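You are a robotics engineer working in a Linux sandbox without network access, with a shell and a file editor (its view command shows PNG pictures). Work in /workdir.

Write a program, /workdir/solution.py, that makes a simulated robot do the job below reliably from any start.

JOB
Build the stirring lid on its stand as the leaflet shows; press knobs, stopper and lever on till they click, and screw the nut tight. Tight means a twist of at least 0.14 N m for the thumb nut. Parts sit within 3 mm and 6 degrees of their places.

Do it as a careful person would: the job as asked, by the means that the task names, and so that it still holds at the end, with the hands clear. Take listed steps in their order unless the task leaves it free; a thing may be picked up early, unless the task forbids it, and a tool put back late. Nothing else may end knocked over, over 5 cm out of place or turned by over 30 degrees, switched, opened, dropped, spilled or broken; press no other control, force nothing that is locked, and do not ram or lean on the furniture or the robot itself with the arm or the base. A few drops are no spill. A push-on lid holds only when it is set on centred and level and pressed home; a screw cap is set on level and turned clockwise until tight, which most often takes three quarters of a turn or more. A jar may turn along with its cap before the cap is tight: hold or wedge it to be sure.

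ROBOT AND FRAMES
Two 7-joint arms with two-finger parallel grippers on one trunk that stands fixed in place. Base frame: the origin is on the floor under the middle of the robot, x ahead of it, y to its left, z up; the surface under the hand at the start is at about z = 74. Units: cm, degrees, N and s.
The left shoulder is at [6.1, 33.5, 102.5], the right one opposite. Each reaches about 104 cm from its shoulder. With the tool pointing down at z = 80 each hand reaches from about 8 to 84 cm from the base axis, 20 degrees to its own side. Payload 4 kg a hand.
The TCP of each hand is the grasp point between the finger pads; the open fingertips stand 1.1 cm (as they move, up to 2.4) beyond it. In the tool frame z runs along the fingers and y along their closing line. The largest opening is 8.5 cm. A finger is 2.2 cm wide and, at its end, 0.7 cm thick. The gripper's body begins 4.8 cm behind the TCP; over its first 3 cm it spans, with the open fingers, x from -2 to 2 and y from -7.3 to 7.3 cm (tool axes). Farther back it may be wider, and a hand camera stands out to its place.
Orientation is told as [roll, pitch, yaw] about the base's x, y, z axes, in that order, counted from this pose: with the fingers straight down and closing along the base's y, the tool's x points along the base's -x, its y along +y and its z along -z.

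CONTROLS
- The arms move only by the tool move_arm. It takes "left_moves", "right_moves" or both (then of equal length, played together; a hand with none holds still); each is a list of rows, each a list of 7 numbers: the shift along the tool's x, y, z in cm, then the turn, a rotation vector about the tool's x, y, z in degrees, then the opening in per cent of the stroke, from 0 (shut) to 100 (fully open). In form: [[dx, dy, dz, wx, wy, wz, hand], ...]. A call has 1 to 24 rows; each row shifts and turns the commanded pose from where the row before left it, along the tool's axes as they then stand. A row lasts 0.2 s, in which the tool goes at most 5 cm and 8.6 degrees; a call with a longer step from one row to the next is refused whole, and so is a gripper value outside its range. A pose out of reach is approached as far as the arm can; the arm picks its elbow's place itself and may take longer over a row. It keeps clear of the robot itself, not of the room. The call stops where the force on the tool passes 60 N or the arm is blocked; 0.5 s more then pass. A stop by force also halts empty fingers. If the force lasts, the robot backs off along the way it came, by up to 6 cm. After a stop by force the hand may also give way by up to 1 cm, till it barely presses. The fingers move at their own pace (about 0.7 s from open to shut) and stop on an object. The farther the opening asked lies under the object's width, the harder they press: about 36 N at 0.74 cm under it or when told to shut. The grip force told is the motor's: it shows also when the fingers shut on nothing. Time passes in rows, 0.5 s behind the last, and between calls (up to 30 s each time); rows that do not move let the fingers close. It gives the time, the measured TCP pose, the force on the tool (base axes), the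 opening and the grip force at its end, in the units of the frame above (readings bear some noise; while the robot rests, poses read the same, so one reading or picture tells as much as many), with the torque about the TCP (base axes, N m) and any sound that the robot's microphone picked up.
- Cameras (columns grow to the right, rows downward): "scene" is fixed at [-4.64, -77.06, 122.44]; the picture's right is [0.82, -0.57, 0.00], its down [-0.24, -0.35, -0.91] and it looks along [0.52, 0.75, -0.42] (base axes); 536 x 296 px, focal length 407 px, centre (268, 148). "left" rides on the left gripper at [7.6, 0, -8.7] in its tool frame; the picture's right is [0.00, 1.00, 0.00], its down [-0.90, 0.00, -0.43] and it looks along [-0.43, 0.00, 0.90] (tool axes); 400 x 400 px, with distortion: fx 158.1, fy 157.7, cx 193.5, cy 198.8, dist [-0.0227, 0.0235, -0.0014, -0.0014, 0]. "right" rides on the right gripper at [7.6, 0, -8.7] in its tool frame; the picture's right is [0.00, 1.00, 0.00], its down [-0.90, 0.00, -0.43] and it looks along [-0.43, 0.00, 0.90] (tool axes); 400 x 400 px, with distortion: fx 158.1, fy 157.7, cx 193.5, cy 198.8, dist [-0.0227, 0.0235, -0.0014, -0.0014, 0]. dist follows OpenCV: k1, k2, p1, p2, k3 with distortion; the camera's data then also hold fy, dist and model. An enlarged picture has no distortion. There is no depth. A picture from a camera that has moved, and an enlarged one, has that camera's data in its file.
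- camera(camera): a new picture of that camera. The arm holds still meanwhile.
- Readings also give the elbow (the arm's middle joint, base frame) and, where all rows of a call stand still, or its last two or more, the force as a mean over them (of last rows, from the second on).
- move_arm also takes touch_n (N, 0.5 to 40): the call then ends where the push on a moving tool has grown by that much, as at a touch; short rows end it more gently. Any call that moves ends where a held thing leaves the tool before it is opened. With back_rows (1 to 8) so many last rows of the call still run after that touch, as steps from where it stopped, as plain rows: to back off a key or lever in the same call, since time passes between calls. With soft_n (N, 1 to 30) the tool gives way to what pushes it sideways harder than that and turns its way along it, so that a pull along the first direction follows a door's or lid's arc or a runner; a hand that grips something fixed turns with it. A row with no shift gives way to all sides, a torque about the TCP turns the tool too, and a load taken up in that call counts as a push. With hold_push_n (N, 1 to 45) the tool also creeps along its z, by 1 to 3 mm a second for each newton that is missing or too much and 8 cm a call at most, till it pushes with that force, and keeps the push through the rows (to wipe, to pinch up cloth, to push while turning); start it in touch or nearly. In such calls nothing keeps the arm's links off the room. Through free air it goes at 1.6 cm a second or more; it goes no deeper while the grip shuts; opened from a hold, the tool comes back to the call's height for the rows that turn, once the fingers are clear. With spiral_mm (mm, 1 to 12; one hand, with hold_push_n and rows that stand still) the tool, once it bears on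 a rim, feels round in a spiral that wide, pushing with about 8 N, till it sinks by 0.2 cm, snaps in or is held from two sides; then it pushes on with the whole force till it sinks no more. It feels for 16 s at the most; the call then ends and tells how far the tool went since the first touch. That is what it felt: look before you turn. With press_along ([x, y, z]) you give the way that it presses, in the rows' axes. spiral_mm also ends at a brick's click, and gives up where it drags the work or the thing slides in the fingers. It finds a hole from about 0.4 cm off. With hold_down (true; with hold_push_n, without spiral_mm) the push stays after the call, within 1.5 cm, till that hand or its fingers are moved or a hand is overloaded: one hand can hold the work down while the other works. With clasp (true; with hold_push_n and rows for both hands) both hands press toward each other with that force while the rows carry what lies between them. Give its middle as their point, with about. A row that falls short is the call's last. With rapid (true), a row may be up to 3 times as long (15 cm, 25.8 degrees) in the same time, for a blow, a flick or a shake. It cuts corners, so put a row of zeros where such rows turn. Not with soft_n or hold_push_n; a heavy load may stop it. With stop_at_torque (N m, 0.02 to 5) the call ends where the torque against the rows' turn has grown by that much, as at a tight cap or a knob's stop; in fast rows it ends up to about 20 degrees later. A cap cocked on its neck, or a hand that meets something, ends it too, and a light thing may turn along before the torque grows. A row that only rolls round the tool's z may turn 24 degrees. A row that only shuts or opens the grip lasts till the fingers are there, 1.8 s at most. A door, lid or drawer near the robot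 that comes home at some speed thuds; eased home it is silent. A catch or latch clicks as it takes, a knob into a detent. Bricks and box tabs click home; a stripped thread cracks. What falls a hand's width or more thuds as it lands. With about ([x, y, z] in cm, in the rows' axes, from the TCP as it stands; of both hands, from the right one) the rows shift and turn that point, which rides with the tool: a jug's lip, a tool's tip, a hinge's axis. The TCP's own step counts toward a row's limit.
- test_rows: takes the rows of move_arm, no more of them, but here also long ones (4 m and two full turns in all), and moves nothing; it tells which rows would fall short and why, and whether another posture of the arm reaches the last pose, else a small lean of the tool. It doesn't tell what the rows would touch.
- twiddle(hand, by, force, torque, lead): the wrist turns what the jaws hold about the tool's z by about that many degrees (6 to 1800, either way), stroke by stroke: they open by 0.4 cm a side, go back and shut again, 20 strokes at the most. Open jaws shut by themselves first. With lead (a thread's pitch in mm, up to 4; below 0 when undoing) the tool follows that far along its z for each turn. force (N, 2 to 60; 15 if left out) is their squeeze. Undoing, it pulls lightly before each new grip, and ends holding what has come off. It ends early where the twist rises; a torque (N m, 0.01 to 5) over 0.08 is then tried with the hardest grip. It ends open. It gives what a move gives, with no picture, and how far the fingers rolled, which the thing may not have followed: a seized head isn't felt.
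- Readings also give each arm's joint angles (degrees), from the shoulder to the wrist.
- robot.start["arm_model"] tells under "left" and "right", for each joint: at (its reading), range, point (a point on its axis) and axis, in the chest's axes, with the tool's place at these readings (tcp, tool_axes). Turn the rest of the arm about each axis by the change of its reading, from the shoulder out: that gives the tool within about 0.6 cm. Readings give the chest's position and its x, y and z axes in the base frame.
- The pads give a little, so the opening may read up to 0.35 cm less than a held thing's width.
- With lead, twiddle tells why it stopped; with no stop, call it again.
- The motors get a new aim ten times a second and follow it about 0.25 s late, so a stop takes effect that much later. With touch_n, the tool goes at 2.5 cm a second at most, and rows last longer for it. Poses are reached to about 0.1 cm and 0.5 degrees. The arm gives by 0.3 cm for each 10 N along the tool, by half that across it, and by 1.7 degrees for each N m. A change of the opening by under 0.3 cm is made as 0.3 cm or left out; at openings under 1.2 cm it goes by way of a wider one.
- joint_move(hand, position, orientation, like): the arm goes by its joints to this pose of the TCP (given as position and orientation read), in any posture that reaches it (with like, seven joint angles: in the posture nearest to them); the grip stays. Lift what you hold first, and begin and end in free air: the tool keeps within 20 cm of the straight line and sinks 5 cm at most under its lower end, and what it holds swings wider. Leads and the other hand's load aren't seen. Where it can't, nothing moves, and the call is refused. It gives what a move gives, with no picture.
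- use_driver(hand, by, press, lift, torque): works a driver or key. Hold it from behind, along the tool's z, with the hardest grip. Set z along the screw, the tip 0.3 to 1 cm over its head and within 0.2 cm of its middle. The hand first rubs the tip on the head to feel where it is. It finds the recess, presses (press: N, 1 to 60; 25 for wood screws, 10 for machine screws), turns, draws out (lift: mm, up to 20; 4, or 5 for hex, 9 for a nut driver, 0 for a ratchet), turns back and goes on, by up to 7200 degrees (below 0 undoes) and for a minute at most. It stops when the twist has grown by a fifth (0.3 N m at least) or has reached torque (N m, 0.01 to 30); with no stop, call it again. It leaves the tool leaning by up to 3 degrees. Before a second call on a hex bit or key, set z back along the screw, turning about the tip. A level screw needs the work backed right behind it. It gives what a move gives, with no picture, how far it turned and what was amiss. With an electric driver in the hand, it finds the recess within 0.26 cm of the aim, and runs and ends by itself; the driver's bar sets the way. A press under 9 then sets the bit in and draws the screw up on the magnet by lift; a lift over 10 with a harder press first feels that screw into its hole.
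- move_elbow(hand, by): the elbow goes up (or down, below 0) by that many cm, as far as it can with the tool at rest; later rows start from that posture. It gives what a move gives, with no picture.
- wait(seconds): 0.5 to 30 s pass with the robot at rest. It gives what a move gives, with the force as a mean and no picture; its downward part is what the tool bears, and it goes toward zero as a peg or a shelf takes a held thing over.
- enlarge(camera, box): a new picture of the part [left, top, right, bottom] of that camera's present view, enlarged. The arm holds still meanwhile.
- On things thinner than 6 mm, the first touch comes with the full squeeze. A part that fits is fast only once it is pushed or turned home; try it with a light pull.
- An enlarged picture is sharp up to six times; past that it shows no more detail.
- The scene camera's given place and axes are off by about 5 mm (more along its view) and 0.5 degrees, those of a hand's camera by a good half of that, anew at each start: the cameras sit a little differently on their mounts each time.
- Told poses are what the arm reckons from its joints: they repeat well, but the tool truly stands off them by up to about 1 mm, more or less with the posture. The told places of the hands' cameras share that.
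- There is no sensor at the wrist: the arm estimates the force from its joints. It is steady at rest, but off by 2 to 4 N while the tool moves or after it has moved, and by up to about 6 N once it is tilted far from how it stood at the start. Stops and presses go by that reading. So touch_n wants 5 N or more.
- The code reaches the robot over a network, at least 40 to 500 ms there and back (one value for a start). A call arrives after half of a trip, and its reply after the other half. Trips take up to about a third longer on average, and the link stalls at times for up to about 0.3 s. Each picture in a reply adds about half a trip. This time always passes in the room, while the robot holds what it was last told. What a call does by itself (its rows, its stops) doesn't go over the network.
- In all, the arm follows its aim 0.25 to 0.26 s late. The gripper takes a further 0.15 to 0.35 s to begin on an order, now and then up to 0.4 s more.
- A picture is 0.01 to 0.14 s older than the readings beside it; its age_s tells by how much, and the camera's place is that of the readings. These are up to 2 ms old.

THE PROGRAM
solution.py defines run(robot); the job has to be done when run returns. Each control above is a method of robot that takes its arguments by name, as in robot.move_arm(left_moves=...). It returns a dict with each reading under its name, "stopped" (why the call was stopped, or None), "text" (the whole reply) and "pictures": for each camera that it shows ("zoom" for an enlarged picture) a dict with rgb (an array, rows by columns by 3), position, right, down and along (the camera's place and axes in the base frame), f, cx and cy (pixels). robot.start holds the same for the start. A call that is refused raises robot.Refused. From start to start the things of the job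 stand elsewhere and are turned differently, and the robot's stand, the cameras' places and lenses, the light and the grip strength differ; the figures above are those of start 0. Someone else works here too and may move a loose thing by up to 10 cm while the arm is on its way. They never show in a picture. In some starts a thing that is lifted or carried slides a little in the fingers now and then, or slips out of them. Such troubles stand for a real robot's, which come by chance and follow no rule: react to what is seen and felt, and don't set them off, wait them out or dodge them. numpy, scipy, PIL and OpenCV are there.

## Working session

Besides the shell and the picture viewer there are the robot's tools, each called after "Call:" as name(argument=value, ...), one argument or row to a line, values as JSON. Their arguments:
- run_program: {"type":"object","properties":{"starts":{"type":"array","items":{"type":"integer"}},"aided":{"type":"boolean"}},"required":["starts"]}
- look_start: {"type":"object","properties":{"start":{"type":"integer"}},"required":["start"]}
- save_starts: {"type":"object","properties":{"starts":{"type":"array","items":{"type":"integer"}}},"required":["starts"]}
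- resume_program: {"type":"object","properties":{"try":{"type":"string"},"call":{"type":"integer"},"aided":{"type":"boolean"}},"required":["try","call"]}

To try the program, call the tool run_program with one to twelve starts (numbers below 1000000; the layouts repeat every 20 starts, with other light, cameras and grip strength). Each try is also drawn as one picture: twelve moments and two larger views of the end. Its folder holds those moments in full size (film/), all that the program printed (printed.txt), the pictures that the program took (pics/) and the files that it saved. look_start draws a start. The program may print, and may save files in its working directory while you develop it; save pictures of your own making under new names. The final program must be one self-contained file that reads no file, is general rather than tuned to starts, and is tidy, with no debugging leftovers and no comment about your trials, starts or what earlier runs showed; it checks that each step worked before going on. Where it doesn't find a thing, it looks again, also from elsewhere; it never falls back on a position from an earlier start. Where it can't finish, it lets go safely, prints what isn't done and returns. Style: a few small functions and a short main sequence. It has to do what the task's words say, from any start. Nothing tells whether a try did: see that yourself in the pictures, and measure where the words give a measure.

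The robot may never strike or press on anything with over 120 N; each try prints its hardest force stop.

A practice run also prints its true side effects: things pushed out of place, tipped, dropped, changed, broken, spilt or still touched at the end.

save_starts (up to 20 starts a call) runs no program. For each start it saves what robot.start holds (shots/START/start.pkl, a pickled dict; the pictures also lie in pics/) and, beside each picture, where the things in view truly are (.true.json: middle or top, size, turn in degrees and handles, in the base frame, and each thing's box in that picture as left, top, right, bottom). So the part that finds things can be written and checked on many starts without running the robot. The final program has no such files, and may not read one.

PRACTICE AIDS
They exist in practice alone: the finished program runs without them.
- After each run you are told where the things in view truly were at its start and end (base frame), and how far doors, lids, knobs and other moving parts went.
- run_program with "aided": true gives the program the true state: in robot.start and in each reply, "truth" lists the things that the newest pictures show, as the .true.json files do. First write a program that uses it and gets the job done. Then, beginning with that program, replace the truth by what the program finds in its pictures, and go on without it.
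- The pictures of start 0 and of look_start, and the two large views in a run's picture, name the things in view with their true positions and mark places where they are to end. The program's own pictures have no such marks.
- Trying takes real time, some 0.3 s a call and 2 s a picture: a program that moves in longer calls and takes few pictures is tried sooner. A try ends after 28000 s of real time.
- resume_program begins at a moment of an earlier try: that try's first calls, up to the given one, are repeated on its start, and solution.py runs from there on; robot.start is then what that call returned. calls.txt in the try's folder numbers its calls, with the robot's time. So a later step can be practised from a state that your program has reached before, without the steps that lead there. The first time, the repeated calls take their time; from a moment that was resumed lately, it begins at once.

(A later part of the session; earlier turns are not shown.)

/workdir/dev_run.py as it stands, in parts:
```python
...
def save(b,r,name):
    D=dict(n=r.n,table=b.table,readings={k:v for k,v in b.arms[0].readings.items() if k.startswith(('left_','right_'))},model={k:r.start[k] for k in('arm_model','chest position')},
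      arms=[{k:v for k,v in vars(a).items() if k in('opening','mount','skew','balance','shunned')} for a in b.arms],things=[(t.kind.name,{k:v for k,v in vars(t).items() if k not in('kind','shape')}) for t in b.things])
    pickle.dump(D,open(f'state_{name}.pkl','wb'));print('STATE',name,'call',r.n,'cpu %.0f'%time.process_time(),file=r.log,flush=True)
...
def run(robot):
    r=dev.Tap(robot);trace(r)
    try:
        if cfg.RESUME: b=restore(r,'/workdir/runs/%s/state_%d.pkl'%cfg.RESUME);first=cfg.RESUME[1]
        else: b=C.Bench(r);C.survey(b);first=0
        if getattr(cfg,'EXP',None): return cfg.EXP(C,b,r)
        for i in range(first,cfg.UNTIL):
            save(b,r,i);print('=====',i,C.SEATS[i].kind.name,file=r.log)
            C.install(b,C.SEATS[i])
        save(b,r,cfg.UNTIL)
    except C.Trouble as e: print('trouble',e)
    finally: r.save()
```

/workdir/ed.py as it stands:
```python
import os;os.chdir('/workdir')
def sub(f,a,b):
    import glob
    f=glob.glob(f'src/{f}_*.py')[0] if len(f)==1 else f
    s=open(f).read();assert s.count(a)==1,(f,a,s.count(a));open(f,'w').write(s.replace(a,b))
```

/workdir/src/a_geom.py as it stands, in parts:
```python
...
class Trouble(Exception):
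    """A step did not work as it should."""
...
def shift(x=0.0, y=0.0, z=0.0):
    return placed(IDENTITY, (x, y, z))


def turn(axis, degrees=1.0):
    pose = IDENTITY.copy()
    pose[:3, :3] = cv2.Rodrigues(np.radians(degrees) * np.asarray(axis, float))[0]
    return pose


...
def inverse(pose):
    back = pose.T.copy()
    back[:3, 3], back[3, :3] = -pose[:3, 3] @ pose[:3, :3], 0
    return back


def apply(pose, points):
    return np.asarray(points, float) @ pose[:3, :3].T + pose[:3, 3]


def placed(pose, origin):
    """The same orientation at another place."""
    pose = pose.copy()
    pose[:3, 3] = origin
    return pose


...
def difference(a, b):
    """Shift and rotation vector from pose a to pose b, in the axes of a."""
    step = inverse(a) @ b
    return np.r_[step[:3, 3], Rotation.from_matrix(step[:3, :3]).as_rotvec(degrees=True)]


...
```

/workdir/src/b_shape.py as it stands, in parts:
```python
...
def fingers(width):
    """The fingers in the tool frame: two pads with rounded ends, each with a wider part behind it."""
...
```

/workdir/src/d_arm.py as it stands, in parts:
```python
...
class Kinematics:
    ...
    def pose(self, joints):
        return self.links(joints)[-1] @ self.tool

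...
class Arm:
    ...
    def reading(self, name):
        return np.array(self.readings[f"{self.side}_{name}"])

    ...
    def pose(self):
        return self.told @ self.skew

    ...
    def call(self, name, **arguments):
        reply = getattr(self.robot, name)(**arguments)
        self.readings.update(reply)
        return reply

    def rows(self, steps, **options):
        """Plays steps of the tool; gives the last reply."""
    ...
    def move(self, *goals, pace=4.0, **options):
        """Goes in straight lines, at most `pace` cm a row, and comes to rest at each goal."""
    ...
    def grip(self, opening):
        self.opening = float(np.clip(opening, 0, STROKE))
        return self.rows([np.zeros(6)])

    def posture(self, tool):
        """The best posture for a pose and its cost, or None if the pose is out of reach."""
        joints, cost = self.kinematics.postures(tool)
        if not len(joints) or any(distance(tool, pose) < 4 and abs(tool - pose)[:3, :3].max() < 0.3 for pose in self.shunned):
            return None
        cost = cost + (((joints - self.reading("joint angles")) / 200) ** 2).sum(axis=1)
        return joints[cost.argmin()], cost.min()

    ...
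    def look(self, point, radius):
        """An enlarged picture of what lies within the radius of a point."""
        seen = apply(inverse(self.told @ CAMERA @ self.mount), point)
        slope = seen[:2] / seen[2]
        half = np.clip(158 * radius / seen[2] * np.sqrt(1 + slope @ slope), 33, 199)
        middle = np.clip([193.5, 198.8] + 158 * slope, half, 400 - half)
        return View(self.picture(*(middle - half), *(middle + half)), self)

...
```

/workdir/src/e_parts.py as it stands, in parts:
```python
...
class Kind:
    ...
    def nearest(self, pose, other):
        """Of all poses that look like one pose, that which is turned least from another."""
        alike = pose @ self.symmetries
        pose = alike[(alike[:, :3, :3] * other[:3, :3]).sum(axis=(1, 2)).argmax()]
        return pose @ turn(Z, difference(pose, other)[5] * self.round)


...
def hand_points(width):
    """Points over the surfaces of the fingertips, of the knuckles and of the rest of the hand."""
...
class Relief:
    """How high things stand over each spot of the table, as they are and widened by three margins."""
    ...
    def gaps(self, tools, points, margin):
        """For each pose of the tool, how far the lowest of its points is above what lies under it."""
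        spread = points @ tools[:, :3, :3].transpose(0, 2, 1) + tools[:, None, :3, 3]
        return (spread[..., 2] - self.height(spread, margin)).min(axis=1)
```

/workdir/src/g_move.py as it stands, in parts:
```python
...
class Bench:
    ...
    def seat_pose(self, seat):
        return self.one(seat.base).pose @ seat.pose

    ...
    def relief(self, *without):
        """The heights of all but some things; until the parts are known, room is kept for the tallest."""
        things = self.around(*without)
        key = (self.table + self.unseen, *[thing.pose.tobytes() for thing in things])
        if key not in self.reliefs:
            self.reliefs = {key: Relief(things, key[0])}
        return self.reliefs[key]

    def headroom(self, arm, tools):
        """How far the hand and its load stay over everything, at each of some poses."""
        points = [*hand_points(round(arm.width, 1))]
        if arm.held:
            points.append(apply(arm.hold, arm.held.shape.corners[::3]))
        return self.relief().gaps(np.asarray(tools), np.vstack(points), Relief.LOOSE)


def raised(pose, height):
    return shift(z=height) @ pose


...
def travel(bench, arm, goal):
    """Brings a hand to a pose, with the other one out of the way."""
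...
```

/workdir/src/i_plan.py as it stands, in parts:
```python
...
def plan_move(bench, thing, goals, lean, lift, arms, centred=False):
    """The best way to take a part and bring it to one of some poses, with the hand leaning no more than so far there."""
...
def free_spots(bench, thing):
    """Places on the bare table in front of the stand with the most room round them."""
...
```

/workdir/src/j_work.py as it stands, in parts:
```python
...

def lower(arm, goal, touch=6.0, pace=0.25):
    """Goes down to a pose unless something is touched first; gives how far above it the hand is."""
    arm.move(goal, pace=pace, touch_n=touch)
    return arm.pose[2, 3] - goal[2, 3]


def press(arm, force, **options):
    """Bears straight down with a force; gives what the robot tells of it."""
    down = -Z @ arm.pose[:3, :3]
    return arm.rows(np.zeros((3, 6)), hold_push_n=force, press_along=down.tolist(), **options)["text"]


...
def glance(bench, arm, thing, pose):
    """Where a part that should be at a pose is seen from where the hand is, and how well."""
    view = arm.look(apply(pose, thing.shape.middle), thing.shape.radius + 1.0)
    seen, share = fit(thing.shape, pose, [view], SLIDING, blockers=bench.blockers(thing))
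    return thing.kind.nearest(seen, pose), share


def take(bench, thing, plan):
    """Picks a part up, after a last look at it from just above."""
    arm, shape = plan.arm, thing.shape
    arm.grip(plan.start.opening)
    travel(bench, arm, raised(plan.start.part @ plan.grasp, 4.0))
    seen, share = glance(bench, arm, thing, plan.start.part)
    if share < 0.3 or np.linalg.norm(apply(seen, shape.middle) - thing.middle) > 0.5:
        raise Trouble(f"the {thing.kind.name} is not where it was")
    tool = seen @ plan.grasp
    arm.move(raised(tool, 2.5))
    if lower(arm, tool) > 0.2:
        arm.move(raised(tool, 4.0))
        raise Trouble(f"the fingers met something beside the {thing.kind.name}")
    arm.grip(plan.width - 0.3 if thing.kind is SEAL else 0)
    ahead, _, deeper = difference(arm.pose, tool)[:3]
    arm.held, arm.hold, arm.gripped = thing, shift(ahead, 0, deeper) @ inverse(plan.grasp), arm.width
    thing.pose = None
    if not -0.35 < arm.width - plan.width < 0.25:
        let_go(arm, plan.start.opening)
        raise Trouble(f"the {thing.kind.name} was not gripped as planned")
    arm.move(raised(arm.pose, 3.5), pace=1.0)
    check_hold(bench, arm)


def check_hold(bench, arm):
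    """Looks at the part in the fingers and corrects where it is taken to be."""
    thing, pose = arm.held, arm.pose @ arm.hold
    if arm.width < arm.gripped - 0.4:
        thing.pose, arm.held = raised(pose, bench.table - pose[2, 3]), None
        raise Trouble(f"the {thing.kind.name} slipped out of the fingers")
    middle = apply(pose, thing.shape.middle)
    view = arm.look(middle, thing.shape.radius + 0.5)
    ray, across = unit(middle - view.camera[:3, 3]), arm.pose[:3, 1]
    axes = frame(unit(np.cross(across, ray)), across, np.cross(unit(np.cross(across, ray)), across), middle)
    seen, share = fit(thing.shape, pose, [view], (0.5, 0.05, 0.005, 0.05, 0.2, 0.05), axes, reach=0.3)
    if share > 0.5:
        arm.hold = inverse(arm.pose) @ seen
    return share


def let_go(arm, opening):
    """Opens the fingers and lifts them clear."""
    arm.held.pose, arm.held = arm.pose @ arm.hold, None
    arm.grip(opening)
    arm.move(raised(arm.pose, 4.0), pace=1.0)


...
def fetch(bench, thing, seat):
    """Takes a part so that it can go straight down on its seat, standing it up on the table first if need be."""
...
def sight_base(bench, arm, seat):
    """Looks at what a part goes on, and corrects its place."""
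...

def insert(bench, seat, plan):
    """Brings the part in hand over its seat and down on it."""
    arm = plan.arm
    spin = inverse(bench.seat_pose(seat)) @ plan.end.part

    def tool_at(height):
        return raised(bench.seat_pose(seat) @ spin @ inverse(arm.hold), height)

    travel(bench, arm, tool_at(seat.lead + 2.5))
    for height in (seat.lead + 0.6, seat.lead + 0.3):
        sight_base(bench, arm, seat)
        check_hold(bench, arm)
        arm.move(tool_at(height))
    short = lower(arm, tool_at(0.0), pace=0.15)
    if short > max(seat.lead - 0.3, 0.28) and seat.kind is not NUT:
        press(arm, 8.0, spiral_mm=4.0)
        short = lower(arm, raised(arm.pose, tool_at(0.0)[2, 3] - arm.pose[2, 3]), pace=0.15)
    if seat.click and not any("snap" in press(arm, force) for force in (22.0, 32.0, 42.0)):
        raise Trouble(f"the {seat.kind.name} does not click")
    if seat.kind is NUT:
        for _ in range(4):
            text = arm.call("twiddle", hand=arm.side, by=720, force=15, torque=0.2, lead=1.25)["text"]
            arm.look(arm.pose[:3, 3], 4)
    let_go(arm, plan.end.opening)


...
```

```bash
cd /workdir && python3 - <<'E'
from ed import sub
sub('e','5.02, 5.75, 8.16, 8.18','5.02, 5.75, 8.13, 8.15')
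sub('e','Seat(LID, STAND, shift(z=7.5), 7.0)','Seat(LID, STAND, shift(z=7.48), 7.0)')
E
cat > cfg.py <<'E'
RESUME=('016_start0',16)
UNTIL=16
TAGS='survey find_fixture find_leaflet search examine take check_hold let_go set_down insert sight_base travel glance'.split()
def EXP(C,b,r):
    import numpy as np
    seat=C.SEATS[14];t=b.one(C.BAR);arm=b.arms[0]
    t.pose,s=C.glance(b,arm,t,t.pose)
    plan=C.plan_move(b,t,[b.seat_pose(seat)],5,3,b.arms,True);arm=plan.arm
    arm.grip(plan.start.opening);tool=plan.start.part@plan.grasp
    C.travel(b,arm,C.raised(tool,4));seen,s=C.glance(b,arm,t,plan.start.part);tool=seen@plan.grasp;arm.move(C.raised(tool,2.5));C.lower(arm,tool)
    arm.grip(plan.width-.2);print(list(r.last))
    for k in range(4):
        arm.move(arm.pose@C.turn(C.Z,3),stop_at_torque=.15);print(arm.reading('moment'),arm.width);arm.look(t.middle,5)
        print([(x['name'],x['centre'],x['yaw']) for x in r.last['truth'] if x['name'][-3:] in('nut','bar','dle')])
    arm.grip(7.2);arm.move(C.raised(tool,4));C.glance(b,arm,t,t.pose)
E
```

```text
(no output)
```

Call:
resume_program(
  try="016_start0",
  call=810,
  aided=true,
)

```text
start 0: the program ran to its end; ended at 1415 s after 19 calls; force stops 0; side effects: none; picture: runs/017_start0/film.png
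truly, at the start (base frame, cm): stirring paddle middle [52.0, 27.0, 81.9], turned -90.0 degrees; pouring lid middle [37.8, 28.7, 76.6], turned -100.0 degrees; spout shutter middle [47.4, -17.9, 76.4], turned -90.0 degrees; short spring middle [39.4, -18.8, 75.8], turned -166.0 degrees; link frame middle [52.0, 37.8, 76.3], turned -90.0 degrees; shaft seal middle [41.9, -12.7, 75.6], turned -90.0 degrees; long spring middle [45.9, -24.2, 76.1], turned -135.0 degrees; thrust washer middle [47.4, -12.7, 76.1], turned -90.0 degrees; drive bar middle [53.4, -13.2, 75.7], turned -123.0 degrees; clamp knob middle [34.9, -7.1, 75.0], turned 96.0 degrees; clamp knob middle [42.4, -16.4, 75.9], turned 35.0 degrees; clamp knob middle [36.4, -23.1, 76.2], turned -90.0 degrees; clamp knob middle [31.2, -29.6, 74.7], turned 162.0 degrees; vent stopper middle [52.4, -36.7, 74.7], turned -90.0 degrees; thumb lever middle [52.4, -26.0, 76.7], turned -90.0 degrees; thumb nut middle [34.9, -17.4, 76.0], turned -65.0 degrees
truly, at the end (base frame, cm): stirring paddle middle [47.9, 4.1, 81.8], turned -89.0 degrees; pouring lid middle [47.9, 1.5, 82.9], turned -90.0 degrees; spout shutter middle [47.9, 8.2, 84.5], turned -90.0 degrees; link frame middle [47.9, 3.8, 85.4], turned -90.0 degrees; shaft seal middle [47.9, 4.1, 84.0], turned -141.0 degrees; long spring middle [47.9, 4.1, 85.3], turned -81.0 degrees; thrust washer middle [47.9, 4.1, 86.4], turned -38.0 degrees; drive bar middle [47.9, 4.1, 87.1], turned -98.0 degrees; clamp knob middle [51.7, 1.1, 83.8], turned 159.0 degrees; clamp knob middle [44.1, 1.1, 83.8], turned -101.0 degrees; clamp knob middle [51.7, 7.1, 83.8], turned -18.0 degrees; clamp knob middle [44.1, 7.1, 83.8], turned -142.0 degrees; vent stopper middle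 [51.5, 4.1, 83.9], turned 168.0 degrees; thumb lever middle [47.8, -3.0, 84.3], turned -91.0 degrees; thumb nut middle [47.9, 4.1, 88.5], turned -38.0 degrees; lid stand middle [47.9, 2.8, 78.4], turned -90.0 degrees
['stopped', 'text', 'time', 'left_position', 'left_orientation', 'left_force', 'left_moment', 'left_gripper_width', 'left_grasp_force', 'left_joint angles', 'left_elbow', 'right_position', 'right_orientation', 'right_force', 'right_moment', 'right_gripper_width', 'right_grasp_force', 'right_joint angles', 'right_elbow', 'chest position', 'chest axes', '6.03 times; it has an f, cx and cy of its own', 'truth', 'pictures', 'arm_model', 'left_mean force', 'right_mean force', '5.53 times; it has an f, cx and cy of its own', "left joints allow a turn about the tool's z of", '4.91 times; it has an f, cx and cy of its own']
[0.19 0.03 0.06] 5.99
[('stirring paddle', [47.9, 4.1, 81.8], -89.0), ('drive bar', [47.9, 4.1, 87.1], -89.0), ('thumb nut', [47.9, 4.1, 88.5], -37.0)]
[0.21 0.17 0.02] 5.99
[('stirring paddle', [47.9, 4.1, 81.8], -89.0), ('drive bar', [47.9, 4.1, 87.1], -92.0), ('thumb nut', [47.9, 4.1, 88.5], -37.0)]
[0.05 0.15 0.01] 5.99
[('stirring paddle', [47.9, 4.1, 81.8], -89.0), ('drive bar', [47.9, 4.2, 87.1], -95.0), ('thumb nut', [47.9, 4.1, 88.5], -38.0)]
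[0.23 0.05 0.01] 5.99
[('stirring paddle', [47.9, 4.1, 81.8], -89.0), ('drive bar', [47.9, 4.2, 87.1], -98.0), ('thumb nut', [47.9, 4.1, 88.5], -38.0)]
```

```bash
cd /workdir && cut -c1-250 runs/017*/calls.log | grep -v enlarge
```

```text
   fit drive bar 0.78 [47.96  4.18 87.04] t0.0 y-85.8 moved [-0.06  0.12 -0.  ] ERR [ 0.06  0.08 -0.06] true t0 y-86
   plan_move l 0.9 w6.0 pick(0.0 tilt 0 yaw 4 o7.2) place(0.0 tilt 0 yaw 0 o7.2) end tilt 0
812  move_arm l=(1,[0.0,0.0,0.0,0.0,0.0,0.0],84.7) -> [47.85,4.08,94.54] [-0.3,-0.1,48.9] [0.3,-0.4,-2.0] 7.17 
813 travel joint_move hand=left -> [47.94,4.17,92.61] [0.0,0.1,4.4] [-0.4,1.2,-0.4] 7.17 
814 travel move_arm l=(2,[-0.02,0.01,0.07,-0.0,-0.11,0.17],84.7) -> [47.94,4.16,92.46] [0.1,0.1,3.9] [-0.3,0.9,-0.2] 7.17 
   fit drive bar 0.72 [47.97  4.14 87.04] t0.0 y94.1 moved [ 0.01 -0.04 -0.  ] ERR [ 0.07  0.04 -0.06] true t0 y-86
816  move_arm l=(2,[-0.03,-0.03,1.42,0.1,-0.11,-0.22],84.7) -> [48.02,4.15,91.04] [-0.1,-0.1,4.3] [0.3,0.4,0.0] 7.17 
817  move_arm l=(11,[0.05,-0.01,2.5,-0.1,0.09,0.18],84.7) touch_n=6.0 -> [47.95,4.18,88.55] [-0.1,-0.1,4.3] [0.5,0.1,0.3] 7.17 
   lower 0.01
818  move_arm l=(1,[0.0,0.0,0.0,0.0,0.0,0.0],68.2) -> [47.95,4.17,88.56] [-0.1,-0.1,4.3] [0.5,0.1,0.4] 5.99 
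819  move_arm l=(2,[0.0,0.0,0.0,0.0,-0.0,3.0],68.2) stop_at_torque=0.15 -> [47.95,4.16,88.58] [-0.1,-0.1,1.2] [-0.2,-0.4,0.2] 5.99 
821  move_arm l=(2,[0.0,0.0,0.0,-0.0,0.0,3.0],68.2) stop_at_torque=0.15 -> [47.96,4.13,88.56] [-0.1,-0.2,-1.9] [0.5,-0.2,1.5] 5.99 
823  move_arm l=(2,[0.0,0.0,0.0,0.0,0.0,3.0],68.2) stop_at_torque=0.15 -> [47.95,4.19,88.56] [-0.1,-0.1,-4.6] [0.0,0.7,0.4] 5.99 
825  move_arm l=(2,[0.0,0.0,0.0,0.0,0.0,3.0],68.2) stop_at_torque=0.15 -> [47.95,4.19,88.57] [-0.1,-0.2,-8.0] [-0.5,-0.5,-2.0] 5.99 
827  move_arm l=(1,[0.0,0.0,0.0,0.0,0.0,0.0],84.7) -> [47.94,4.17,88.57] [-0.1,-0.2,-8.0] [-0.5,-0.6,-2.0] 7.2 
828  move_arm l=(3,[-0.04,-0.04,-3.97,-0.13,0.18,-12.12],84.7) -> [47.94,4.08,92.56] [0.1,0.1,4.2] [1.0,-0.3,-1.3] 7.2 
   fit drive bar 0.75 [48.    4.14 87.04] t0.0 y-97.9 moved [ 0.04 -0.04 -0.  ] ERR [ 0.1   0.04 -0.06] true t0 y-98
```

```bash
cd /workdir && cat > cfg.py <<'E'
RESUME=('016_start0',16)
UNTIL=16
TAGS='survey find_fixture find_leaflet search examine take check_hold let_go set_down insert sight_base travel glance'.split()
def EXP(C,b,r):
    import numpy as np
    arm=b.arms[0];tool=C.placed(arm.pose,[47.92,4.12,90.52]);C.lower(arm,tool)
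    def tr(*s):
        arm.look(np.array([47.9,4.1,84]),12);print(*s,[(x['name'][-4:],x['yaw']) for x in r.last['truth'] if x['name'][-3:] in('nut','bar','dle','and')],arm.reading('moment')[2],arm.reading('orientation')[2])
    arm.grip(0);tr('grip')
    for k in [-2]*5+[2]*9:
        arm.rows([[0,0,0,0,0,k],np.zeros(6),np.zeros(6)]);tr(k)
    arm.grip(3.5);tr('open')
    for q in(.25,.3,.4):
        tr(q,arm.call('twiddle',hand='left',by=60,force=15,torque=q,lead=1.25)['text'].split('\n')[0][:60])
E
```

```text
(no output)
```

Call:
resume_program(
  try="016_start0",
  call=810,
  aided=true,
)

```text
start 0: the program ran to its end; ended at 1462 s after 39 calls; force stops 0; side effects: none; picture: runs/018_start0/film.png
truly, at the start (base frame, cm): stirring paddle middle [52.0, 27.0, 81.9], turned -90.0 degrees; pouring lid middle [37.8, 28.7, 76.6], turned -100.0 degrees; spout shutter middle [47.4, -17.9, 76.4], turned -90.0 degrees; short spring middle [39.4, -18.8, 75.8], turned -166.0 degrees; link frame middle [52.0, 37.8, 76.3], turned -90.0 degrees; shaft seal middle [41.9, -12.7, 75.6], turned -90.0 degrees; long spring middle [45.9, -24.2, 76.1], turned -135.0 degrees; thrust washer middle [47.4, -12.7, 76.1], turned -90.0 degrees; drive bar middle [53.4, -13.2, 75.7], turned -123.0 degrees; clamp knob middle [34.9, -7.1, 75.0], turned 96.0 degrees; clamp knob middle [42.4, -16.4, 75.9], turned 35.0 degrees; clamp knob middle [36.4, -23.1, 76.2], turned -90.0 degrees; clamp knob middle [31.2, -29.6, 74.7], turned 162.0 degrees; vent stopper middle [52.4, -36.7, 74.7], turned -90.0 degrees; thumb lever middle [52.4, -26.0, 76.7], turned -90.0 degrees; thumb nut middle [34.9, -17.4, 76.0], turned -65.0 degrees
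truly, at the end (base frame, cm): stirring paddle middle [47.9, 4.0, 81.7], turned -89.0 degrees; pouring lid middle [47.9, 1.5, 82.9], turned -90.0 degrees; spout shutter middle [47.9, 8.2, 84.5], turned -90.0 degrees; link frame middle [48.0, 3.8, 85.4], turned -90.0 degrees; shaft seal middle [47.9, 4.1, 84.0], turned -141.0 degrees; long spring middle [47.9, 4.1, 85.3], turned -81.0 degrees; thrust washer middle [47.9, 4.1, 86.4], turned -38.0 degrees; drive bar middle [47.9, 4.1, 87.1], turned -86.0 degrees; clamp knob middle [51.7, 1.1, 83.8], turned 159.0 degrees; clamp knob middle [44.1, 1.1, 83.8], turned -101.0 degrees; clamp knob middle [51.7, 7.1, 83.8], turned -18.0 degrees; clamp knob middle [44.1, 7.1, 83.8], turned -142.0 degrees; vent stopper middle [51.5, 4.1, 83.9], turned 168.0 degrees; thumb lever middle [47.9, -3.0, 84.3], turned -91.0 degrees; thumb nut middle [47.9, 4.0, 88.5], turned -38.0 degrees; lid stand middle [47.9, 2.8, 78.4], turned -90.0 degrees
grip [('ddle', -89.0), (' bar', -86.0), (' nut', -37.0), ('tand', -90.0)] -0.06 48.9
-2 [('ddle', -88.0), (' bar', -86.0), (' nut', -36.0), ('tand', -90.0)] -0.26 50.5
-2 [('ddle', -88.0), (' bar', -86.0), (' nut', -34.0), ('tand', -90.0)] -0.26 52.4
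-2 [('ddle', -88.0), (' bar', -86.0), (' nut', -32.0), ('tand', -90.0)] -0.3 54.4
-2 [('ddle', -88.0), (' bar', -86.0), (' nut', -30.0), ('tand', -90.0)] -0.27 56.4
-2 [('ddle', -88.0), (' bar', -86.0), (' nut', -28.0), ('tand', -90.0)] -0.18 58.4
2 [('ddle', -90.0), (' bar', -86.0), (' nut', -30.0), ('tand', -90.0)] 0.0 56.7
2 [('ddle', -91.0), (' bar', -86.0), (' nut', -31.0), ('tand', -90.0)] 0.09 55.1
2 [('ddle', -91.0), (' bar', -86.0), (' nut', -33.0), ('tand', -90.0)] 0.25 53.4
2 [('ddle', -91.0), (' bar', -86.0), (' nut', -35.0), ('tand', -90.0)] 0.3 51.3
2 [('ddle', -91.0), (' bar', -86.0), (' nut', -37.0), ('tand', -90.0)] 0.34 49.2
2 [('ddle', -91.0), (' bar', -86.0), (' nut', -39.0), ('tand', -90.0)] 0.3 47.3
2 [('ddle', -91.0), (' bar', -86.0), (' nut', -41.0), ('tand', -90.0)] 0.31 45.2
2 [('ddle', -91.0), (' bar', -86.0), (' nut', -41.0), ('tand', -90.0)] 0.3 43.2
2 [('ddle', -91.0), (' bar', -86.0), (' nut', -41.0), ('tand', -90.0)] 0.28 41.1
open [('ddle', -91.0), (' bar', -86.0), (' nut', -40.0), ('tand', -90.0)] 0.06 40.6
0.25 time: 1434.3 [('ddle', -89.0), (' bar', -86.0), (' nut', -38.0), ('tand', -90.0)] 0.06 31.7
0.3 time: 1446.2 [('ddle', -89.0), (' bar', -86.0), (' nut', -38.0), ('tand', -90.0)] 0.0 22.6
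0.4 time: 1461.5 [('ddle', -89.0), (' bar', -86.0), (' nut', -38.0), ('tand', -90.0)] 0.03 -7.2
```

```bash
cd /workdir && cut -c1-250 runs/018*/calls.log | grep twiddle
```

```text
844  twiddle hand=left by=60 force=15 torque=0.25 lead=1.25 -> [47.88,4.1,90.46] [-0.2,-0.1,31.7] [-0.2,0.4,-1.1] 3.56 the twist at the wrist rose to the torque asked for fingers rolled: 2.0 strokes: 2
846  twiddle hand=left by=60 force=15 torque=0.3 lead=1.25 -> [47.9,4.12,90.48] [-0.2,-0.2,22.6] [0.0,0.2,1.0] 3.56 the twist at the wrist rose to the torque asked for fingers rolled: 3.0 strokes: 2
848  twiddle hand=left by=60 force=15 torque=0.4 lead=1.25 -> [47.9,4.15,90.51] [-0.1,-0.5,-7.2] [-0.6,-0.8,-0.2] 3.56 the twist at the wrist rose to the torque asked for fingers rolled: 47.0 strokes: 2
```

```bash
cd /workdir && python3 - <<'E'
from ed import sub
s=open('src/j_work.py').read()
a=s.index('def take(');b=s.index('def check_hold')
s=s[:a]+'''def close_on(bench, thing, plan):
    """Closes the fingers on a part, after a last look at it from just above."""
    arm = plan.arm
    arm.grip(plan.start.opening)
    travel(bench, arm, raised(plan.start.part @ plan.grasp, 4.0))
    seen, share = glance(bench, arm, thing, plan.start.part)
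    if share < 0.3 or np.linalg.norm(apply(seen, thing.shape.middle) - thing.middle) > 0.5:
        raise Trouble(f"the {thing.kind.name} is not where it was")
    tool = seen @ plan.grasp
    arm.move(raised(tool, 2.5))
    if lower(arm, tool) > 0.2:
        arm.move(raised(tool, 4.0))
        raise Trouble(f"the fingers met something beside the {thing.kind.name}")
    arm.grip(plan.width - 0.3 if thing.kind is SEAL else 0)
    ahead, _, deeper = difference(arm.pose, tool)[:3]
    arm.held, arm.hold, arm.gripped = thing, shift(ahead, 0, deeper) @ inverse(plan.grasp), arm.width
    thing.pose = None
    if not -0.35 < arm.width - plan.width < 0.25:
        let_go(arm, plan.start.opening)
        raise Trouble(f"the {thing.kind.name} was not gripped as planned")


def take(bench, thing, plan):
    close_on(bench, thing, plan)
    plan.arm.move(raised(plan.arm.pose, 3.5), pace=1.0)
    check_hold(bench, plan.arm)


'''+s[b:]
a=s.index('def insert(')
s=s[:a]+'''def put_away(bench, arm):
    """Sets down on the bare table what a hand holds, lying as it does in the fingers."""
    thing = arm.held
    lift = next(lift for lift in range(1, 30) if bench.headroom(arm, [raised(arm.pose, lift)])[0] > 1.0)
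    arm.move(raised(arm.pose, lift), pace=0.5)
    outline = np.vstack([apply(arm.hold, thing.shape.corners), *hand_points(round(arm.width + 1.2, 1))])
    options = []
    for spot, yaw in itertools.product(free_spots(bench, thing), range(0, 360, 30)):
        tool = turn(Z, yaw) @ arm.pose
        tool = shift(*(spot - apply(tool @ arm.hold, thing.shape.middle))) @ tool
        lift = -bench.relief().gaps(tool[None], outline, Relief.EASY)[0]
        if arm.posture(raised(tool, lift)) and arm.posture(raised(tool, lift + 3)):
            options.append((lift + 0.1 * arm.posture(raised(tool, lift))[1], raised(tool, lift)))
    if options:
        tool = min(options, key=lambda option: option[0])[1]
        travel(bench, arm, raised(tool, 3.0))
        lower(arm, raised(tool, -0.15))
    let_go(arm, arm.width + 1.2)


def screw_down(arm):
    """Turns the nut down its thread until the wrist feels that it is tight and it turns no more."""
    tight = 0
    for _ in range(6):
        reply = arm.call("twiddle", hand=arm.side, by=720, force=15, torque=TIGHT, lead=PITCH)
        arm.opening = arm.width
        tight += "rose to the torque" in reply["text"]
        if tight == 2:
            return
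    raise Trouble("the thumb nut does not get tight")


def insert(bench, seat, plan):
    """Brings the part in hand over its seat and down on it."""
    arm = plan.arm
    spin = inverse(bench.seat_pose(seat)) @ plan.end.part

    def tool_at(height):
        return raised(bench.seat_pose(seat) @ spin @ inverse(arm.hold), height)

    def sink(height):
        return lower(arm, raised(arm.pose, tool_at(height)[2, 3] - arm.pose[2, 3]), pace=0.15)

    travel(bench, arm, tool_at(seat.lead + 2.5))
    for _ in range(3):
        for height in (seat.lead + 0.6, seat.lead + 0.3):
            sight_base(bench, arm, seat)
            check_hold(bench, arm)
            arm.move(tool_at(height))
        entered = max(seat.lead - 0.8, 0.0)
        short = lower(arm, tool_at(entered), pace=0.15)
        if short > 0.33:
            press(arm, 8.0, spiral_mm=4.0)
            short = sink(entered)
        if seat.kind is NUT or short < 0.45 and sink(0.0) < 0.45:
            break
        arm.move(raised(arm.pose, tool_at(seat.lead + 1.5)[2, 3] - arm.pose[2, 3]), pace=0.5)
    else:
        raise Trouble(f"the {seat.kind.name} does not go down on its seat")
    if seat.click and not any("snap" in press(arm, force) for force in (22.0, 32.0, 42.0)):
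        raise Trouble(f"the {seat.kind.name} does not click")
    if seat.kind is NUT:
        screw_down(arm)
    let_go(arm, plan.end.opening)


def straighten(bench, arm, thing, seat):
    """Turns a part that is free to swivel on its pin back into line."""
    for _ in range(3):
        thing.pose, _ = glance(bench, arm, thing, thing.pose)
        goal = thing.kind.nearest(bench.seat_pose(seat), thing.pose)
        askew = difference(thing.pose, goal)[5]
        if abs(askew) < 2.0:
            return
        plan = plan_move(bench, thing, [goal], 22, 4.0, bench.arms)
        if not plan:
            break
        arm = plan.arm
        close_on(bench, thing, plan)
        arm.move(thing.kind.nearest(arm.pose @ arm.hold, goal) @ turn(Z, askew) @ inverse(thing.kind.nearest(arm.pose @ arm.hold, goal)) @ arm.pose)
        let_go(arm, plan.start.opening)
    raise Trouble(f"the {thing.kind.name} stands askew")


def install(bench, seat):
    for _ in range(5):
        thing = min((thing for thing in bench.all(seat.kind) if not thing.fitted),
                    key=lambda thing: np.inf if thing.pose is None else -thing.pose[2, 2])
        try:
            plan = fetch(bench, thing, seat)
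            insert(bench, seat, plan)
            sight_base(bench, plan.arm, seat)
            glance(bench, plan.arm, thing, bench.seat_pose(seat))
            thing.fitted, thing.pose = True, bench.seat_pose(seat)
            if seat.kind is NUT:
                straighten(bench, plan.arm, bench.one(BAR), SEATS[-2])
            return
        except Trouble:
            for arm in bench.arms:
                if arm.held:
                    put_away(bench, arm)
    raise Trouble(f"the {seat.kind.name} is not in its place")
'''
s=s.replace('''
def lower(''','''
TIGHT = 0.22
PITCH = 1.25


def lower(''',1)
open('src/j_work.py','w').write(s)
sub('d','''        reply = getattr(self.robot, name)(**arguments)
''','''        try:
            reply = getattr(self.robot, name)(**arguments)
        except self.robot.Refused as refusal:
            raise Trouble(f"the robot refused a move: {refusal}") from None
''')
sub('dev_run.py',"    finally: r.save()","    except Exception: print(traceback.format_exc()[-600:])\n    finally: r.save();print('cpu %.0f'%time.process_time(),file=r.log)")
E
cat > cfg.py <<'E'
RESUME=None
UNTIL=16
TAGS='survey find_fixture find_leaflet take_stock search examine close_on take check_hold let_go set_down insert sight_base travel glance put_away straighten'.split()
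E
free -m
```

```text
               total        used        free      shared  buff/cache   available
Mem:            3984         341        3615          13         249        3643
Swap:              0           0           0
```

Call:
run_program(
  starts=[1,2,3,7,11,14],
  aided=true,
)

```text
start 1: the program ran to its end; ended at 1409 s after 1139 calls; force stops 0; side effects: none; picture: runs/019_start1/film.png
truly, at the start (base frame, cm): stirring paddle middle [56.9, 26.1, 81.9], turned -91.0 degrees; pouring lid middle [45.2, 34.4, 76.6], turned 99.0 degrees; spout shutter middle [52.4, -12.9, 76.4], turned -90.0 degrees; short spring middle [44.7, -17.7, 75.8], turned 149.0 degrees; link frame middle [57.1, 36.9, 76.3], turned -91.0 degrees; shaft seal middle [43.2, -26.3, 75.6], turned 99.0 degrees; long spring middle [44.4, -13.9, 76.1], turned -135.0 degrees; thrust washer middle [52.4, -7.7, 76.1], turned -90.0 degrees; drive bar middle [57.4, -10.0, 75.7], turned -90.0 degrees; clamp knob middle [47.8, -25.4, 75.9], turned -26.0 degrees; clamp knob middle [50.9, -20.4, 75.9], turned 111.0 degrees; clamp knob middle [41.4, -18.1, 76.2], turned -90.0 degrees; clamp knob middle [38.4, -25.5, 75.9], turned -174.0 degrees; vent stopper middle [38.6, -7.1, 75.8], turned 81.0 degrees; thumb lever middle [57.4, -21.0, 76.7], turned -90.0 degrees; thumb nut middle [47.2, -7.3, 76.0], turned -41.0 degrees
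truly, at the end (base frame, cm): stirring paddle middle [56.9, 26.1, 81.9], turned -91.0 degrees; pouring lid middle [45.2, 34.4, 76.6], turned 99.0 degrees; spout shutter middle [52.4, -12.9, 76.4], turned -90.0 degrees; short spring middle [44.7, -17.7, 75.8], turned 149.0 degrees; link frame middle [57.1, 36.9, 76.3], turned -91.0 degrees; shaft seal middle [43.2, -26.3, 75.6], turned 99.0 degrees; long spring middle [44.4, -13.9, 76.1], turned -135.0 degrees; thrust washer middle [52.4, -7.7, 76.1], turned -90.0 degrees; drive bar middle [57.4, -10.0, 75.7], turned -90.0 degrees; clamp knob middle [47.8, -25.4, 75.9], turned -26.0 degrees; clamp knob middle [50.9, -20.4, 75.9], turned 111.0 degrees; clamp knob middle [41.4, -18.1, 76.2], turned -90.0 degrees; clamp knob middle [38.4, -25.5, 75.9], turned -174.0 degrees; vent stopper middle [38.6, -7.1, 75.8], turned 81.0 degrees; thumb lever middle [57.4, -21.0, 76.7], turned -90.0 degrees; thumb nut middle [47.2, -7.3, 76.0], turned -41.0 degrees
trouble the paddle is not in its place

start 2: the program ran to its end; ended at 1083 s after 1007 calls; force stops 0; side effects: none; picture: runs/019_start2/film.png
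truly, at the start (base frame, cm): stirring paddle middle [55.6, 35.1, 81.9], turned -89.0 degrees; pouring lid middle [43.5, 40.1, 76.6], turned -89.0 degrees; spout shutter middle [52.4, -2.9, 76.4], turned -90.0 degrees; short spring middle [50.0, -10.7, 75.8], turned -61.0 degrees; link frame middle [55.3, 45.9, 76.3], turned -89.0 degrees; shaft seal middle [46.9, 2.3, 75.6], turned -90.0 degrees; long spring middle [45.0, -5.2, 76.1], turned 76.0 degrees; thrust washer middle [52.4, 2.3, 76.1], turned -90.0 degrees; drive bar middle [57.4, 0.0, 75.7], turned -90.0 degrees; clamp knob middle [46.7, 6.5, 75.0], turned -27.0 degrees; clamp knob middle [41.4, -2.9, 76.2], turned -90.0 degrees; clamp knob middle [41.7, -11.4, 75.9], turned -3.0 degrees; clamp knob middle [35.5, -14.1, 74.7], turned -139.0 degrees; vent stopper middle [53.8, -12.7, 75.8], turned -46.0 degrees; thumb lever middle [57.4, -11.0, 76.7], turned -90.0 degrees; thumb nut middle [46.9, -13.3, 76.0], turned -90.0 degrees
truly, at the end (base frame, cm): stirring paddle middle [55.6, 35.1, 81.9], turned -89.0 degrees; pouring lid middle [43.5, 40.1, 76.6], turned -89.0 degrees; spout shutter middle [52.4, -2.9, 76.4], turned -90.0 degrees; short spring middle [50.0, -10.7, 75.8], turned -61.0 degrees; link frame middle [55.3, 45.9, 76.3], turned -89.0 degrees; shaft seal middle [46.9, 2.3, 75.6], turned -90.0 degrees; long spring middle [45.0, -5.2, 76.1], turned 76.0 degrees; thrust washer middle [52.4, 2.3, 76.1], turned -90.0 degrees; drive bar middle [57.4, 0.0, 75.7], turned -90.0 degrees; clamp knob middle [46.7, 6.5, 75.0], turned -27.0 degrees; clamp knob middle [41.4, -2.9, 76.2], turned -90.0 degrees; clamp knob middle [41.7, -11.4, 75.9], turned -3.0 degrees; clamp knob middle [35.5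, -14.1, 74.7], turned -139.0 degrees; vent stopper middle [53.8, -12.7, 75.8], turned -46.0 degrees; thumb lever middle [57.4, -11.0, 76.7], turned -90.0 degrees; thumb nut middle [46.9, -13.3, 76.0], turned -90.0 degrees
trouble the paddle is not in its place

start 3: the program ran to its end; ended at 666 s after 399 calls; force stops 0; side effects: none; picture: runs/019_start3/film.png
truly, at the start (base frame, cm): stirring paddle middle [50.3, 24.7, 81.9], turned -87.0 degrees; pouring lid middle [35.6, 21.1, 76.6], turned -174.0 degrees; spout shutter middle [47.8, -23.2, 76.4], turned 14.0 degrees; short spring middle [48.7, -19.5, 75.8], turned -133.0 degrees; link frame middle [49.8, 35.5, 76.3], turned -87.0 degrees; shaft seal middle [33.2, -16.4, 75.6], turned -96.0 degrees; long spring middle [43.1, -16.7, 76.1], turned -179.0 degrees; thrust washer middle [47.4, -12.7, 76.1], turned -90.0 degrees; drive bar middle [52.4, -15.0, 75.7], turned -90.0 degrees; clamp knob middle [36.2, -21.9, 75.9], turned 3.0 degrees; clamp knob middle [47.9, -16.4, 75.9], turned -5.0 degrees; clamp knob middle [38.1, -26.8, 75.9], turned -64.0 degrees; clamp knob middle [40.4, -10.7, 75.9], turned -83.0 degrees; vent stopper middle [38.6, -31.6, 75.8], turned 154.0 degrees; thumb lever middle [52.4, -26.0, 76.7], turned -90.0 degrees; thumb nut middle [45.7, -32.7, 75.4], turned 176.0 degrees
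truly, at the end (base frame, cm): stirring paddle middle [48.0, 4.0, 81.8], turned -90.0 degrees; pouring lid middle [50.2, 5.5, 82.9], turned 33.0 degrees; spout shutter middle [47.8, -23.2, 76.4], turned 14.0 degrees; short spring middle [48.7, -19.5, 75.8], turned -133.0 degrees; link frame middle [49.8, 35.5, 76.3], turned -87.0 degrees; shaft seal middle [33.2, -16.4, 75.6], turned -96.0 degrees; long spring middle [43.1, -16.7, 76.1], turned -179.0 degrees; thrust washer middle [47.4, -12.7, 76.1], turned -90.0 degrees; drive bar middle [52.4, -15.0, 75.7], turned -90.0 degrees; clamp knob middle [34.3, 8.1, 75.0], turned -147.0 degrees; clamp knob middle [47.9, -16.4, 75.9], turned -5.0 degrees; clamp knob middle [38.1, -26.8, 75.9], turned -64.0 degrees; clamp knob middle [40.4, -10.7, 75.9], turned -83.0 degrees; vent stopper middle [38.6, -31.6, 75.8], turned 160.0 degrees; thumb lever middle [52.4, -26.0, 76.7], turned -90.0 degrees; thumb nut middle [45.7, -32.7, 75.4], turned 176.0 degrees
trouble the knob is not in its place

start 7: the program ran to its end; ended at 1069 s after 707 calls; force stops 0; side effects: none; picture: runs/019_start7/film.png
truly, at the start (base frame, cm): stirring paddle middle [49.4, 23.7, 81.9], turned -96.0 degrees; pouring lid middle [35.2, 26.2, 76.6], turned 100.0 degrees; spout shutter middle [45.8, -18.8, 76.4], turned -169.0 degrees; short spring middle [44.0, -23.9, 75.8], turned -177.0 degrees; link frame middle [50.5, 34.5, 76.3], turned -96.0 degrees; shaft seal middle [39.4, -11.5, 75.6], turned -4.0 degrees; long spring middle [40.0, -21.7, 76.1], turned 99.0 degrees; thrust washer middle [47.4, -12.7, 76.1], turned -90.0 degrees; drive bar middle [52.4, -15.0, 75.7], turned -90.0 degrees; clamp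 knob middle [53.3, -32.7, 74.7], turned -55.0 degrees; clamp knob middle [47.1, -23.8, 75.9], turned 8.0 degrees; clamp knob middle [37.1, -26.1, 75.9], turned -28.0 degrees; clamp knob middle [42.8, -12.6, 75.9], turned -7.0 degrees; vent stopper middle [47.4, -28.3, 76.3], turned -90.0 degrees; thumb lever middle [52.4, -26.0, 76.7], turned -90.0 degrees; thumb nut middle [30.7, -26.5, 75.2], turned -89.0 degrees
truly, at the end (base frame, cm): stirring paddle middle [47.9, 4.1, 81.8], turned -90.0 degrees; pouring lid middle [48.0, 1.5, 82.9], turned -90.0 degrees; spout shutter middle [45.8, -18.8, 76.4], turned -169.0 degrees; short spring middle [44.0, -23.9, 75.8], turned -177.0 degrees; link frame middle [50.5, 34.5, 76.3], turned -96.0 degrees; shaft seal middle [39.4, -11.5, 75.6], turned -4.0 degrees; long spring middle [40.0, -21.7, 76.1], turned 99.0 degrees; thrust washer middle [47.4, -12.7, 76.1], turned -90.0 degrees; drive bar middle [52.4, -15.0, 75.7], turned -90.0 degrees; clamp knob middle [53.3, -32.7, 74.7], turned -55.0 degrees; clamp knob middle [47.1, -23.8, 75.9], turned 19.0 degrees; clamp knob middle [37.1, -26.1, 75.9], turned -27.0 degrees; clamp knob middle [51.8, 1.1, 83.8], turned 85.0 degrees; vent stopper middle [47.4, -28.3, 76.3], turned -90.0 degrees; thumb lever middle [52.4, -26.0, 76.7], turned -90.0 degrees; thumb nut middle [30.7, -26.5, 75.2], turned -89.0 degrees
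trouble the knob is not in its place

start 11: the program ran to its end; ended at 1971 s after 1070 calls; force stops 0; side effects: none; picture: runs/019_start11/film.png
truly, at the start (base frame, cm): stirring paddle middle [54.1, 29.3, 81.9], turned -86.0 degrees; pouring lid middle [41.7, 33.8, 76.6], turned -86.0 degrees; spout shutter middle [52.4, -12.9, 76.4], turned -90.0 degrees; link frame middle [53.3, 40.1, 76.3], turned -86.0 degrees; shaft seal middle [39.8, -3.8, 75.0], turned -90.0 degrees; long spring middle [46.9, -19.4, 76.1], turned 166.0 degrees; thrust washer middle [52.4, -7.7, 76.1], turned -90.0 degrees; drive bar middle [57.7, -12.5, 75.7], turned 67.0 degrees; clamp knob middle [40.4, -19.5, 75.9], turned -47.0 degrees; clamp knob middle [41.4, -12.9, 76.2], turned -90.0 degrees; clamp knob middle [52.0, -18.3, 75.9], turned -1.0 degrees; clamp knob middle [40.0, -27.2, 75.0], turned -112.0 degrees; vent stopper middle [44.7, -24.3, 75.8], turned -49.0 degrees; thumb lever middle [57.4, -21.0, 76.7], turned -90.0 degrees; thumb nut middle [33.5, -9.2, 74.8], turned -177.0 degrees; lid stand middle [52.9, 7.8, 78.4], turned -90.0 degrees
truly, at the end (base frame, cm): stirring paddle middle [52.9, 9.1, 81.8], turned -89.0 degrees; pouring lid middle [52.9, 6.5, 82.9], turned -90.0 degrees; spout shutter middle [52.8, 13.2, 84.5], turned -90.0 degrees; link frame middle [52.8, 8.9, 85.4], turned -89.0 degrees; shaft seal middle [52.9, 9.1, 84.0], turned -121.0 degrees; long spring middle [52.9, 9.1, 85.3], turned -156.0 degrees; thrust washer middle [52.9, 9.1, 86.4], turned -33.0 degrees; drive bar middle [52.9, 9.1, 87.1], turned 90.0 degrees; clamp knob middle [49.1, 12.1, 83.8], turned 68.0 degrees; clamp knob middle [56.7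, 6.2, 83.8], turned -160.0 degrees; clamp knob middle [49.1, 6.1, 83.8], turned 150.0 degrees; clamp knob middle [56.7, 12.2, 83.8], turned 4.0 degrees; vent stopper middle [56.5, 9.2, 83.9], turned 58.0 degrees; thumb lever middle [52.9, 2.0, 84.4], turned -90.0 degrees; thumb nut middle [52.9, 9.1, 88.5], turned -112.0 degrees; lid stand middle [52.9, 7.8, 78.4], turned -90.0 degrees

start 14: the program ran to its end; ended at 828 s after 484 calls; force stops 0; side effects: none; picture: runs/019_start14/film.png
truly, at the start (base frame, cm): stirring paddle middle [45.4, 30.7, 81.9], turned -86.0 degrees; pouring lid middle [29.7, 33.0, 76.6], turned -177.0 degrees; spout shutter middle [42.4, -12.9, 76.4], turned -90.0 degrees; short spring middle [32.7, -20.5, 75.8], turned -163.0 degrees; link frame middle [44.8, 41.5, 76.3], turned -86.0 degrees; shaft seal middle [29.8, -27.0, 74.9], turned 176.0 degrees; long spring middle [36.9, -12.9, 76.1], turned -90.0 degrees; thrust washer middle [42.4, -7.7, 76.1], turned -90.0 degrees; drive bar middle [47.4, -10.0, 75.7], turned -90.0 degrees; clamp knob middle [39.4, -30.7, 74.7], turned -21.0 degrees; clamp knob middle [41.3, -18.2, 75.9], turned 125.0 degrees; clamp knob middle [33.4, -17.7, 75.9], turned 156.0 degrees; clamp knob middle [27.0, -19.7, 75.0], turned -67.0 degrees; vent stopper middle [26.9, -14.4, 74.6], turned -87.0 degrees; thumb lever middle [47.2, -18.9, 76.1], turned 174.0 degrees; thumb nut middle [35.4, -24.2, 76.0], turned 126.0 degrees
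truly, at the end (base frame, cm): stirring paddle middle [42.9, 9.1, 81.8], turned -90.0 degrees; pouring lid middle [43.0, 6.5, 82.9], turned -90.0 degrees; spout shutter middle [42.4, -12.9, 76.4], turned -90.0 degrees; short spring middle [32.7, -20.5, 75.8], turned -163.0 degrees; link frame middle [44.8, 41.5, 76.3], turned -86.0 degrees; shaft seal middle [29.8, -27.0, 74.9], turned 176.0 degrees; long spring middle [36.9, -12.9, 76.1], turned -90.0 degrees; thrust washer middle [42.4, -7.7, 76.1], turned -90.0 degrees; drive bar middle [47.4, -10.0, 75.7], turned -90.0 degrees; clamp knob middle [39.2, 12.1, 83.8], turned 21.0 degrees; clamp knob middle [46.8, 12.1, 83.8], turned 115.0 degrees; clamp knob middle [46.8, 6.1, 83.8], turned -156.0 degrees; clamp knob middle [27.0, -19.7, 75.0], turned -67.0 degrees; vent stopper middle [26.9, -14.4, 74.6], turned -87.0 degrees; thumb lever middle [47.2, -18.9, 76.1], turned 174.0 degrees; thumb nut middle [35.4, -24.2, 76.0], turned 126.0 degrees
trouble the knob is not in its place
```

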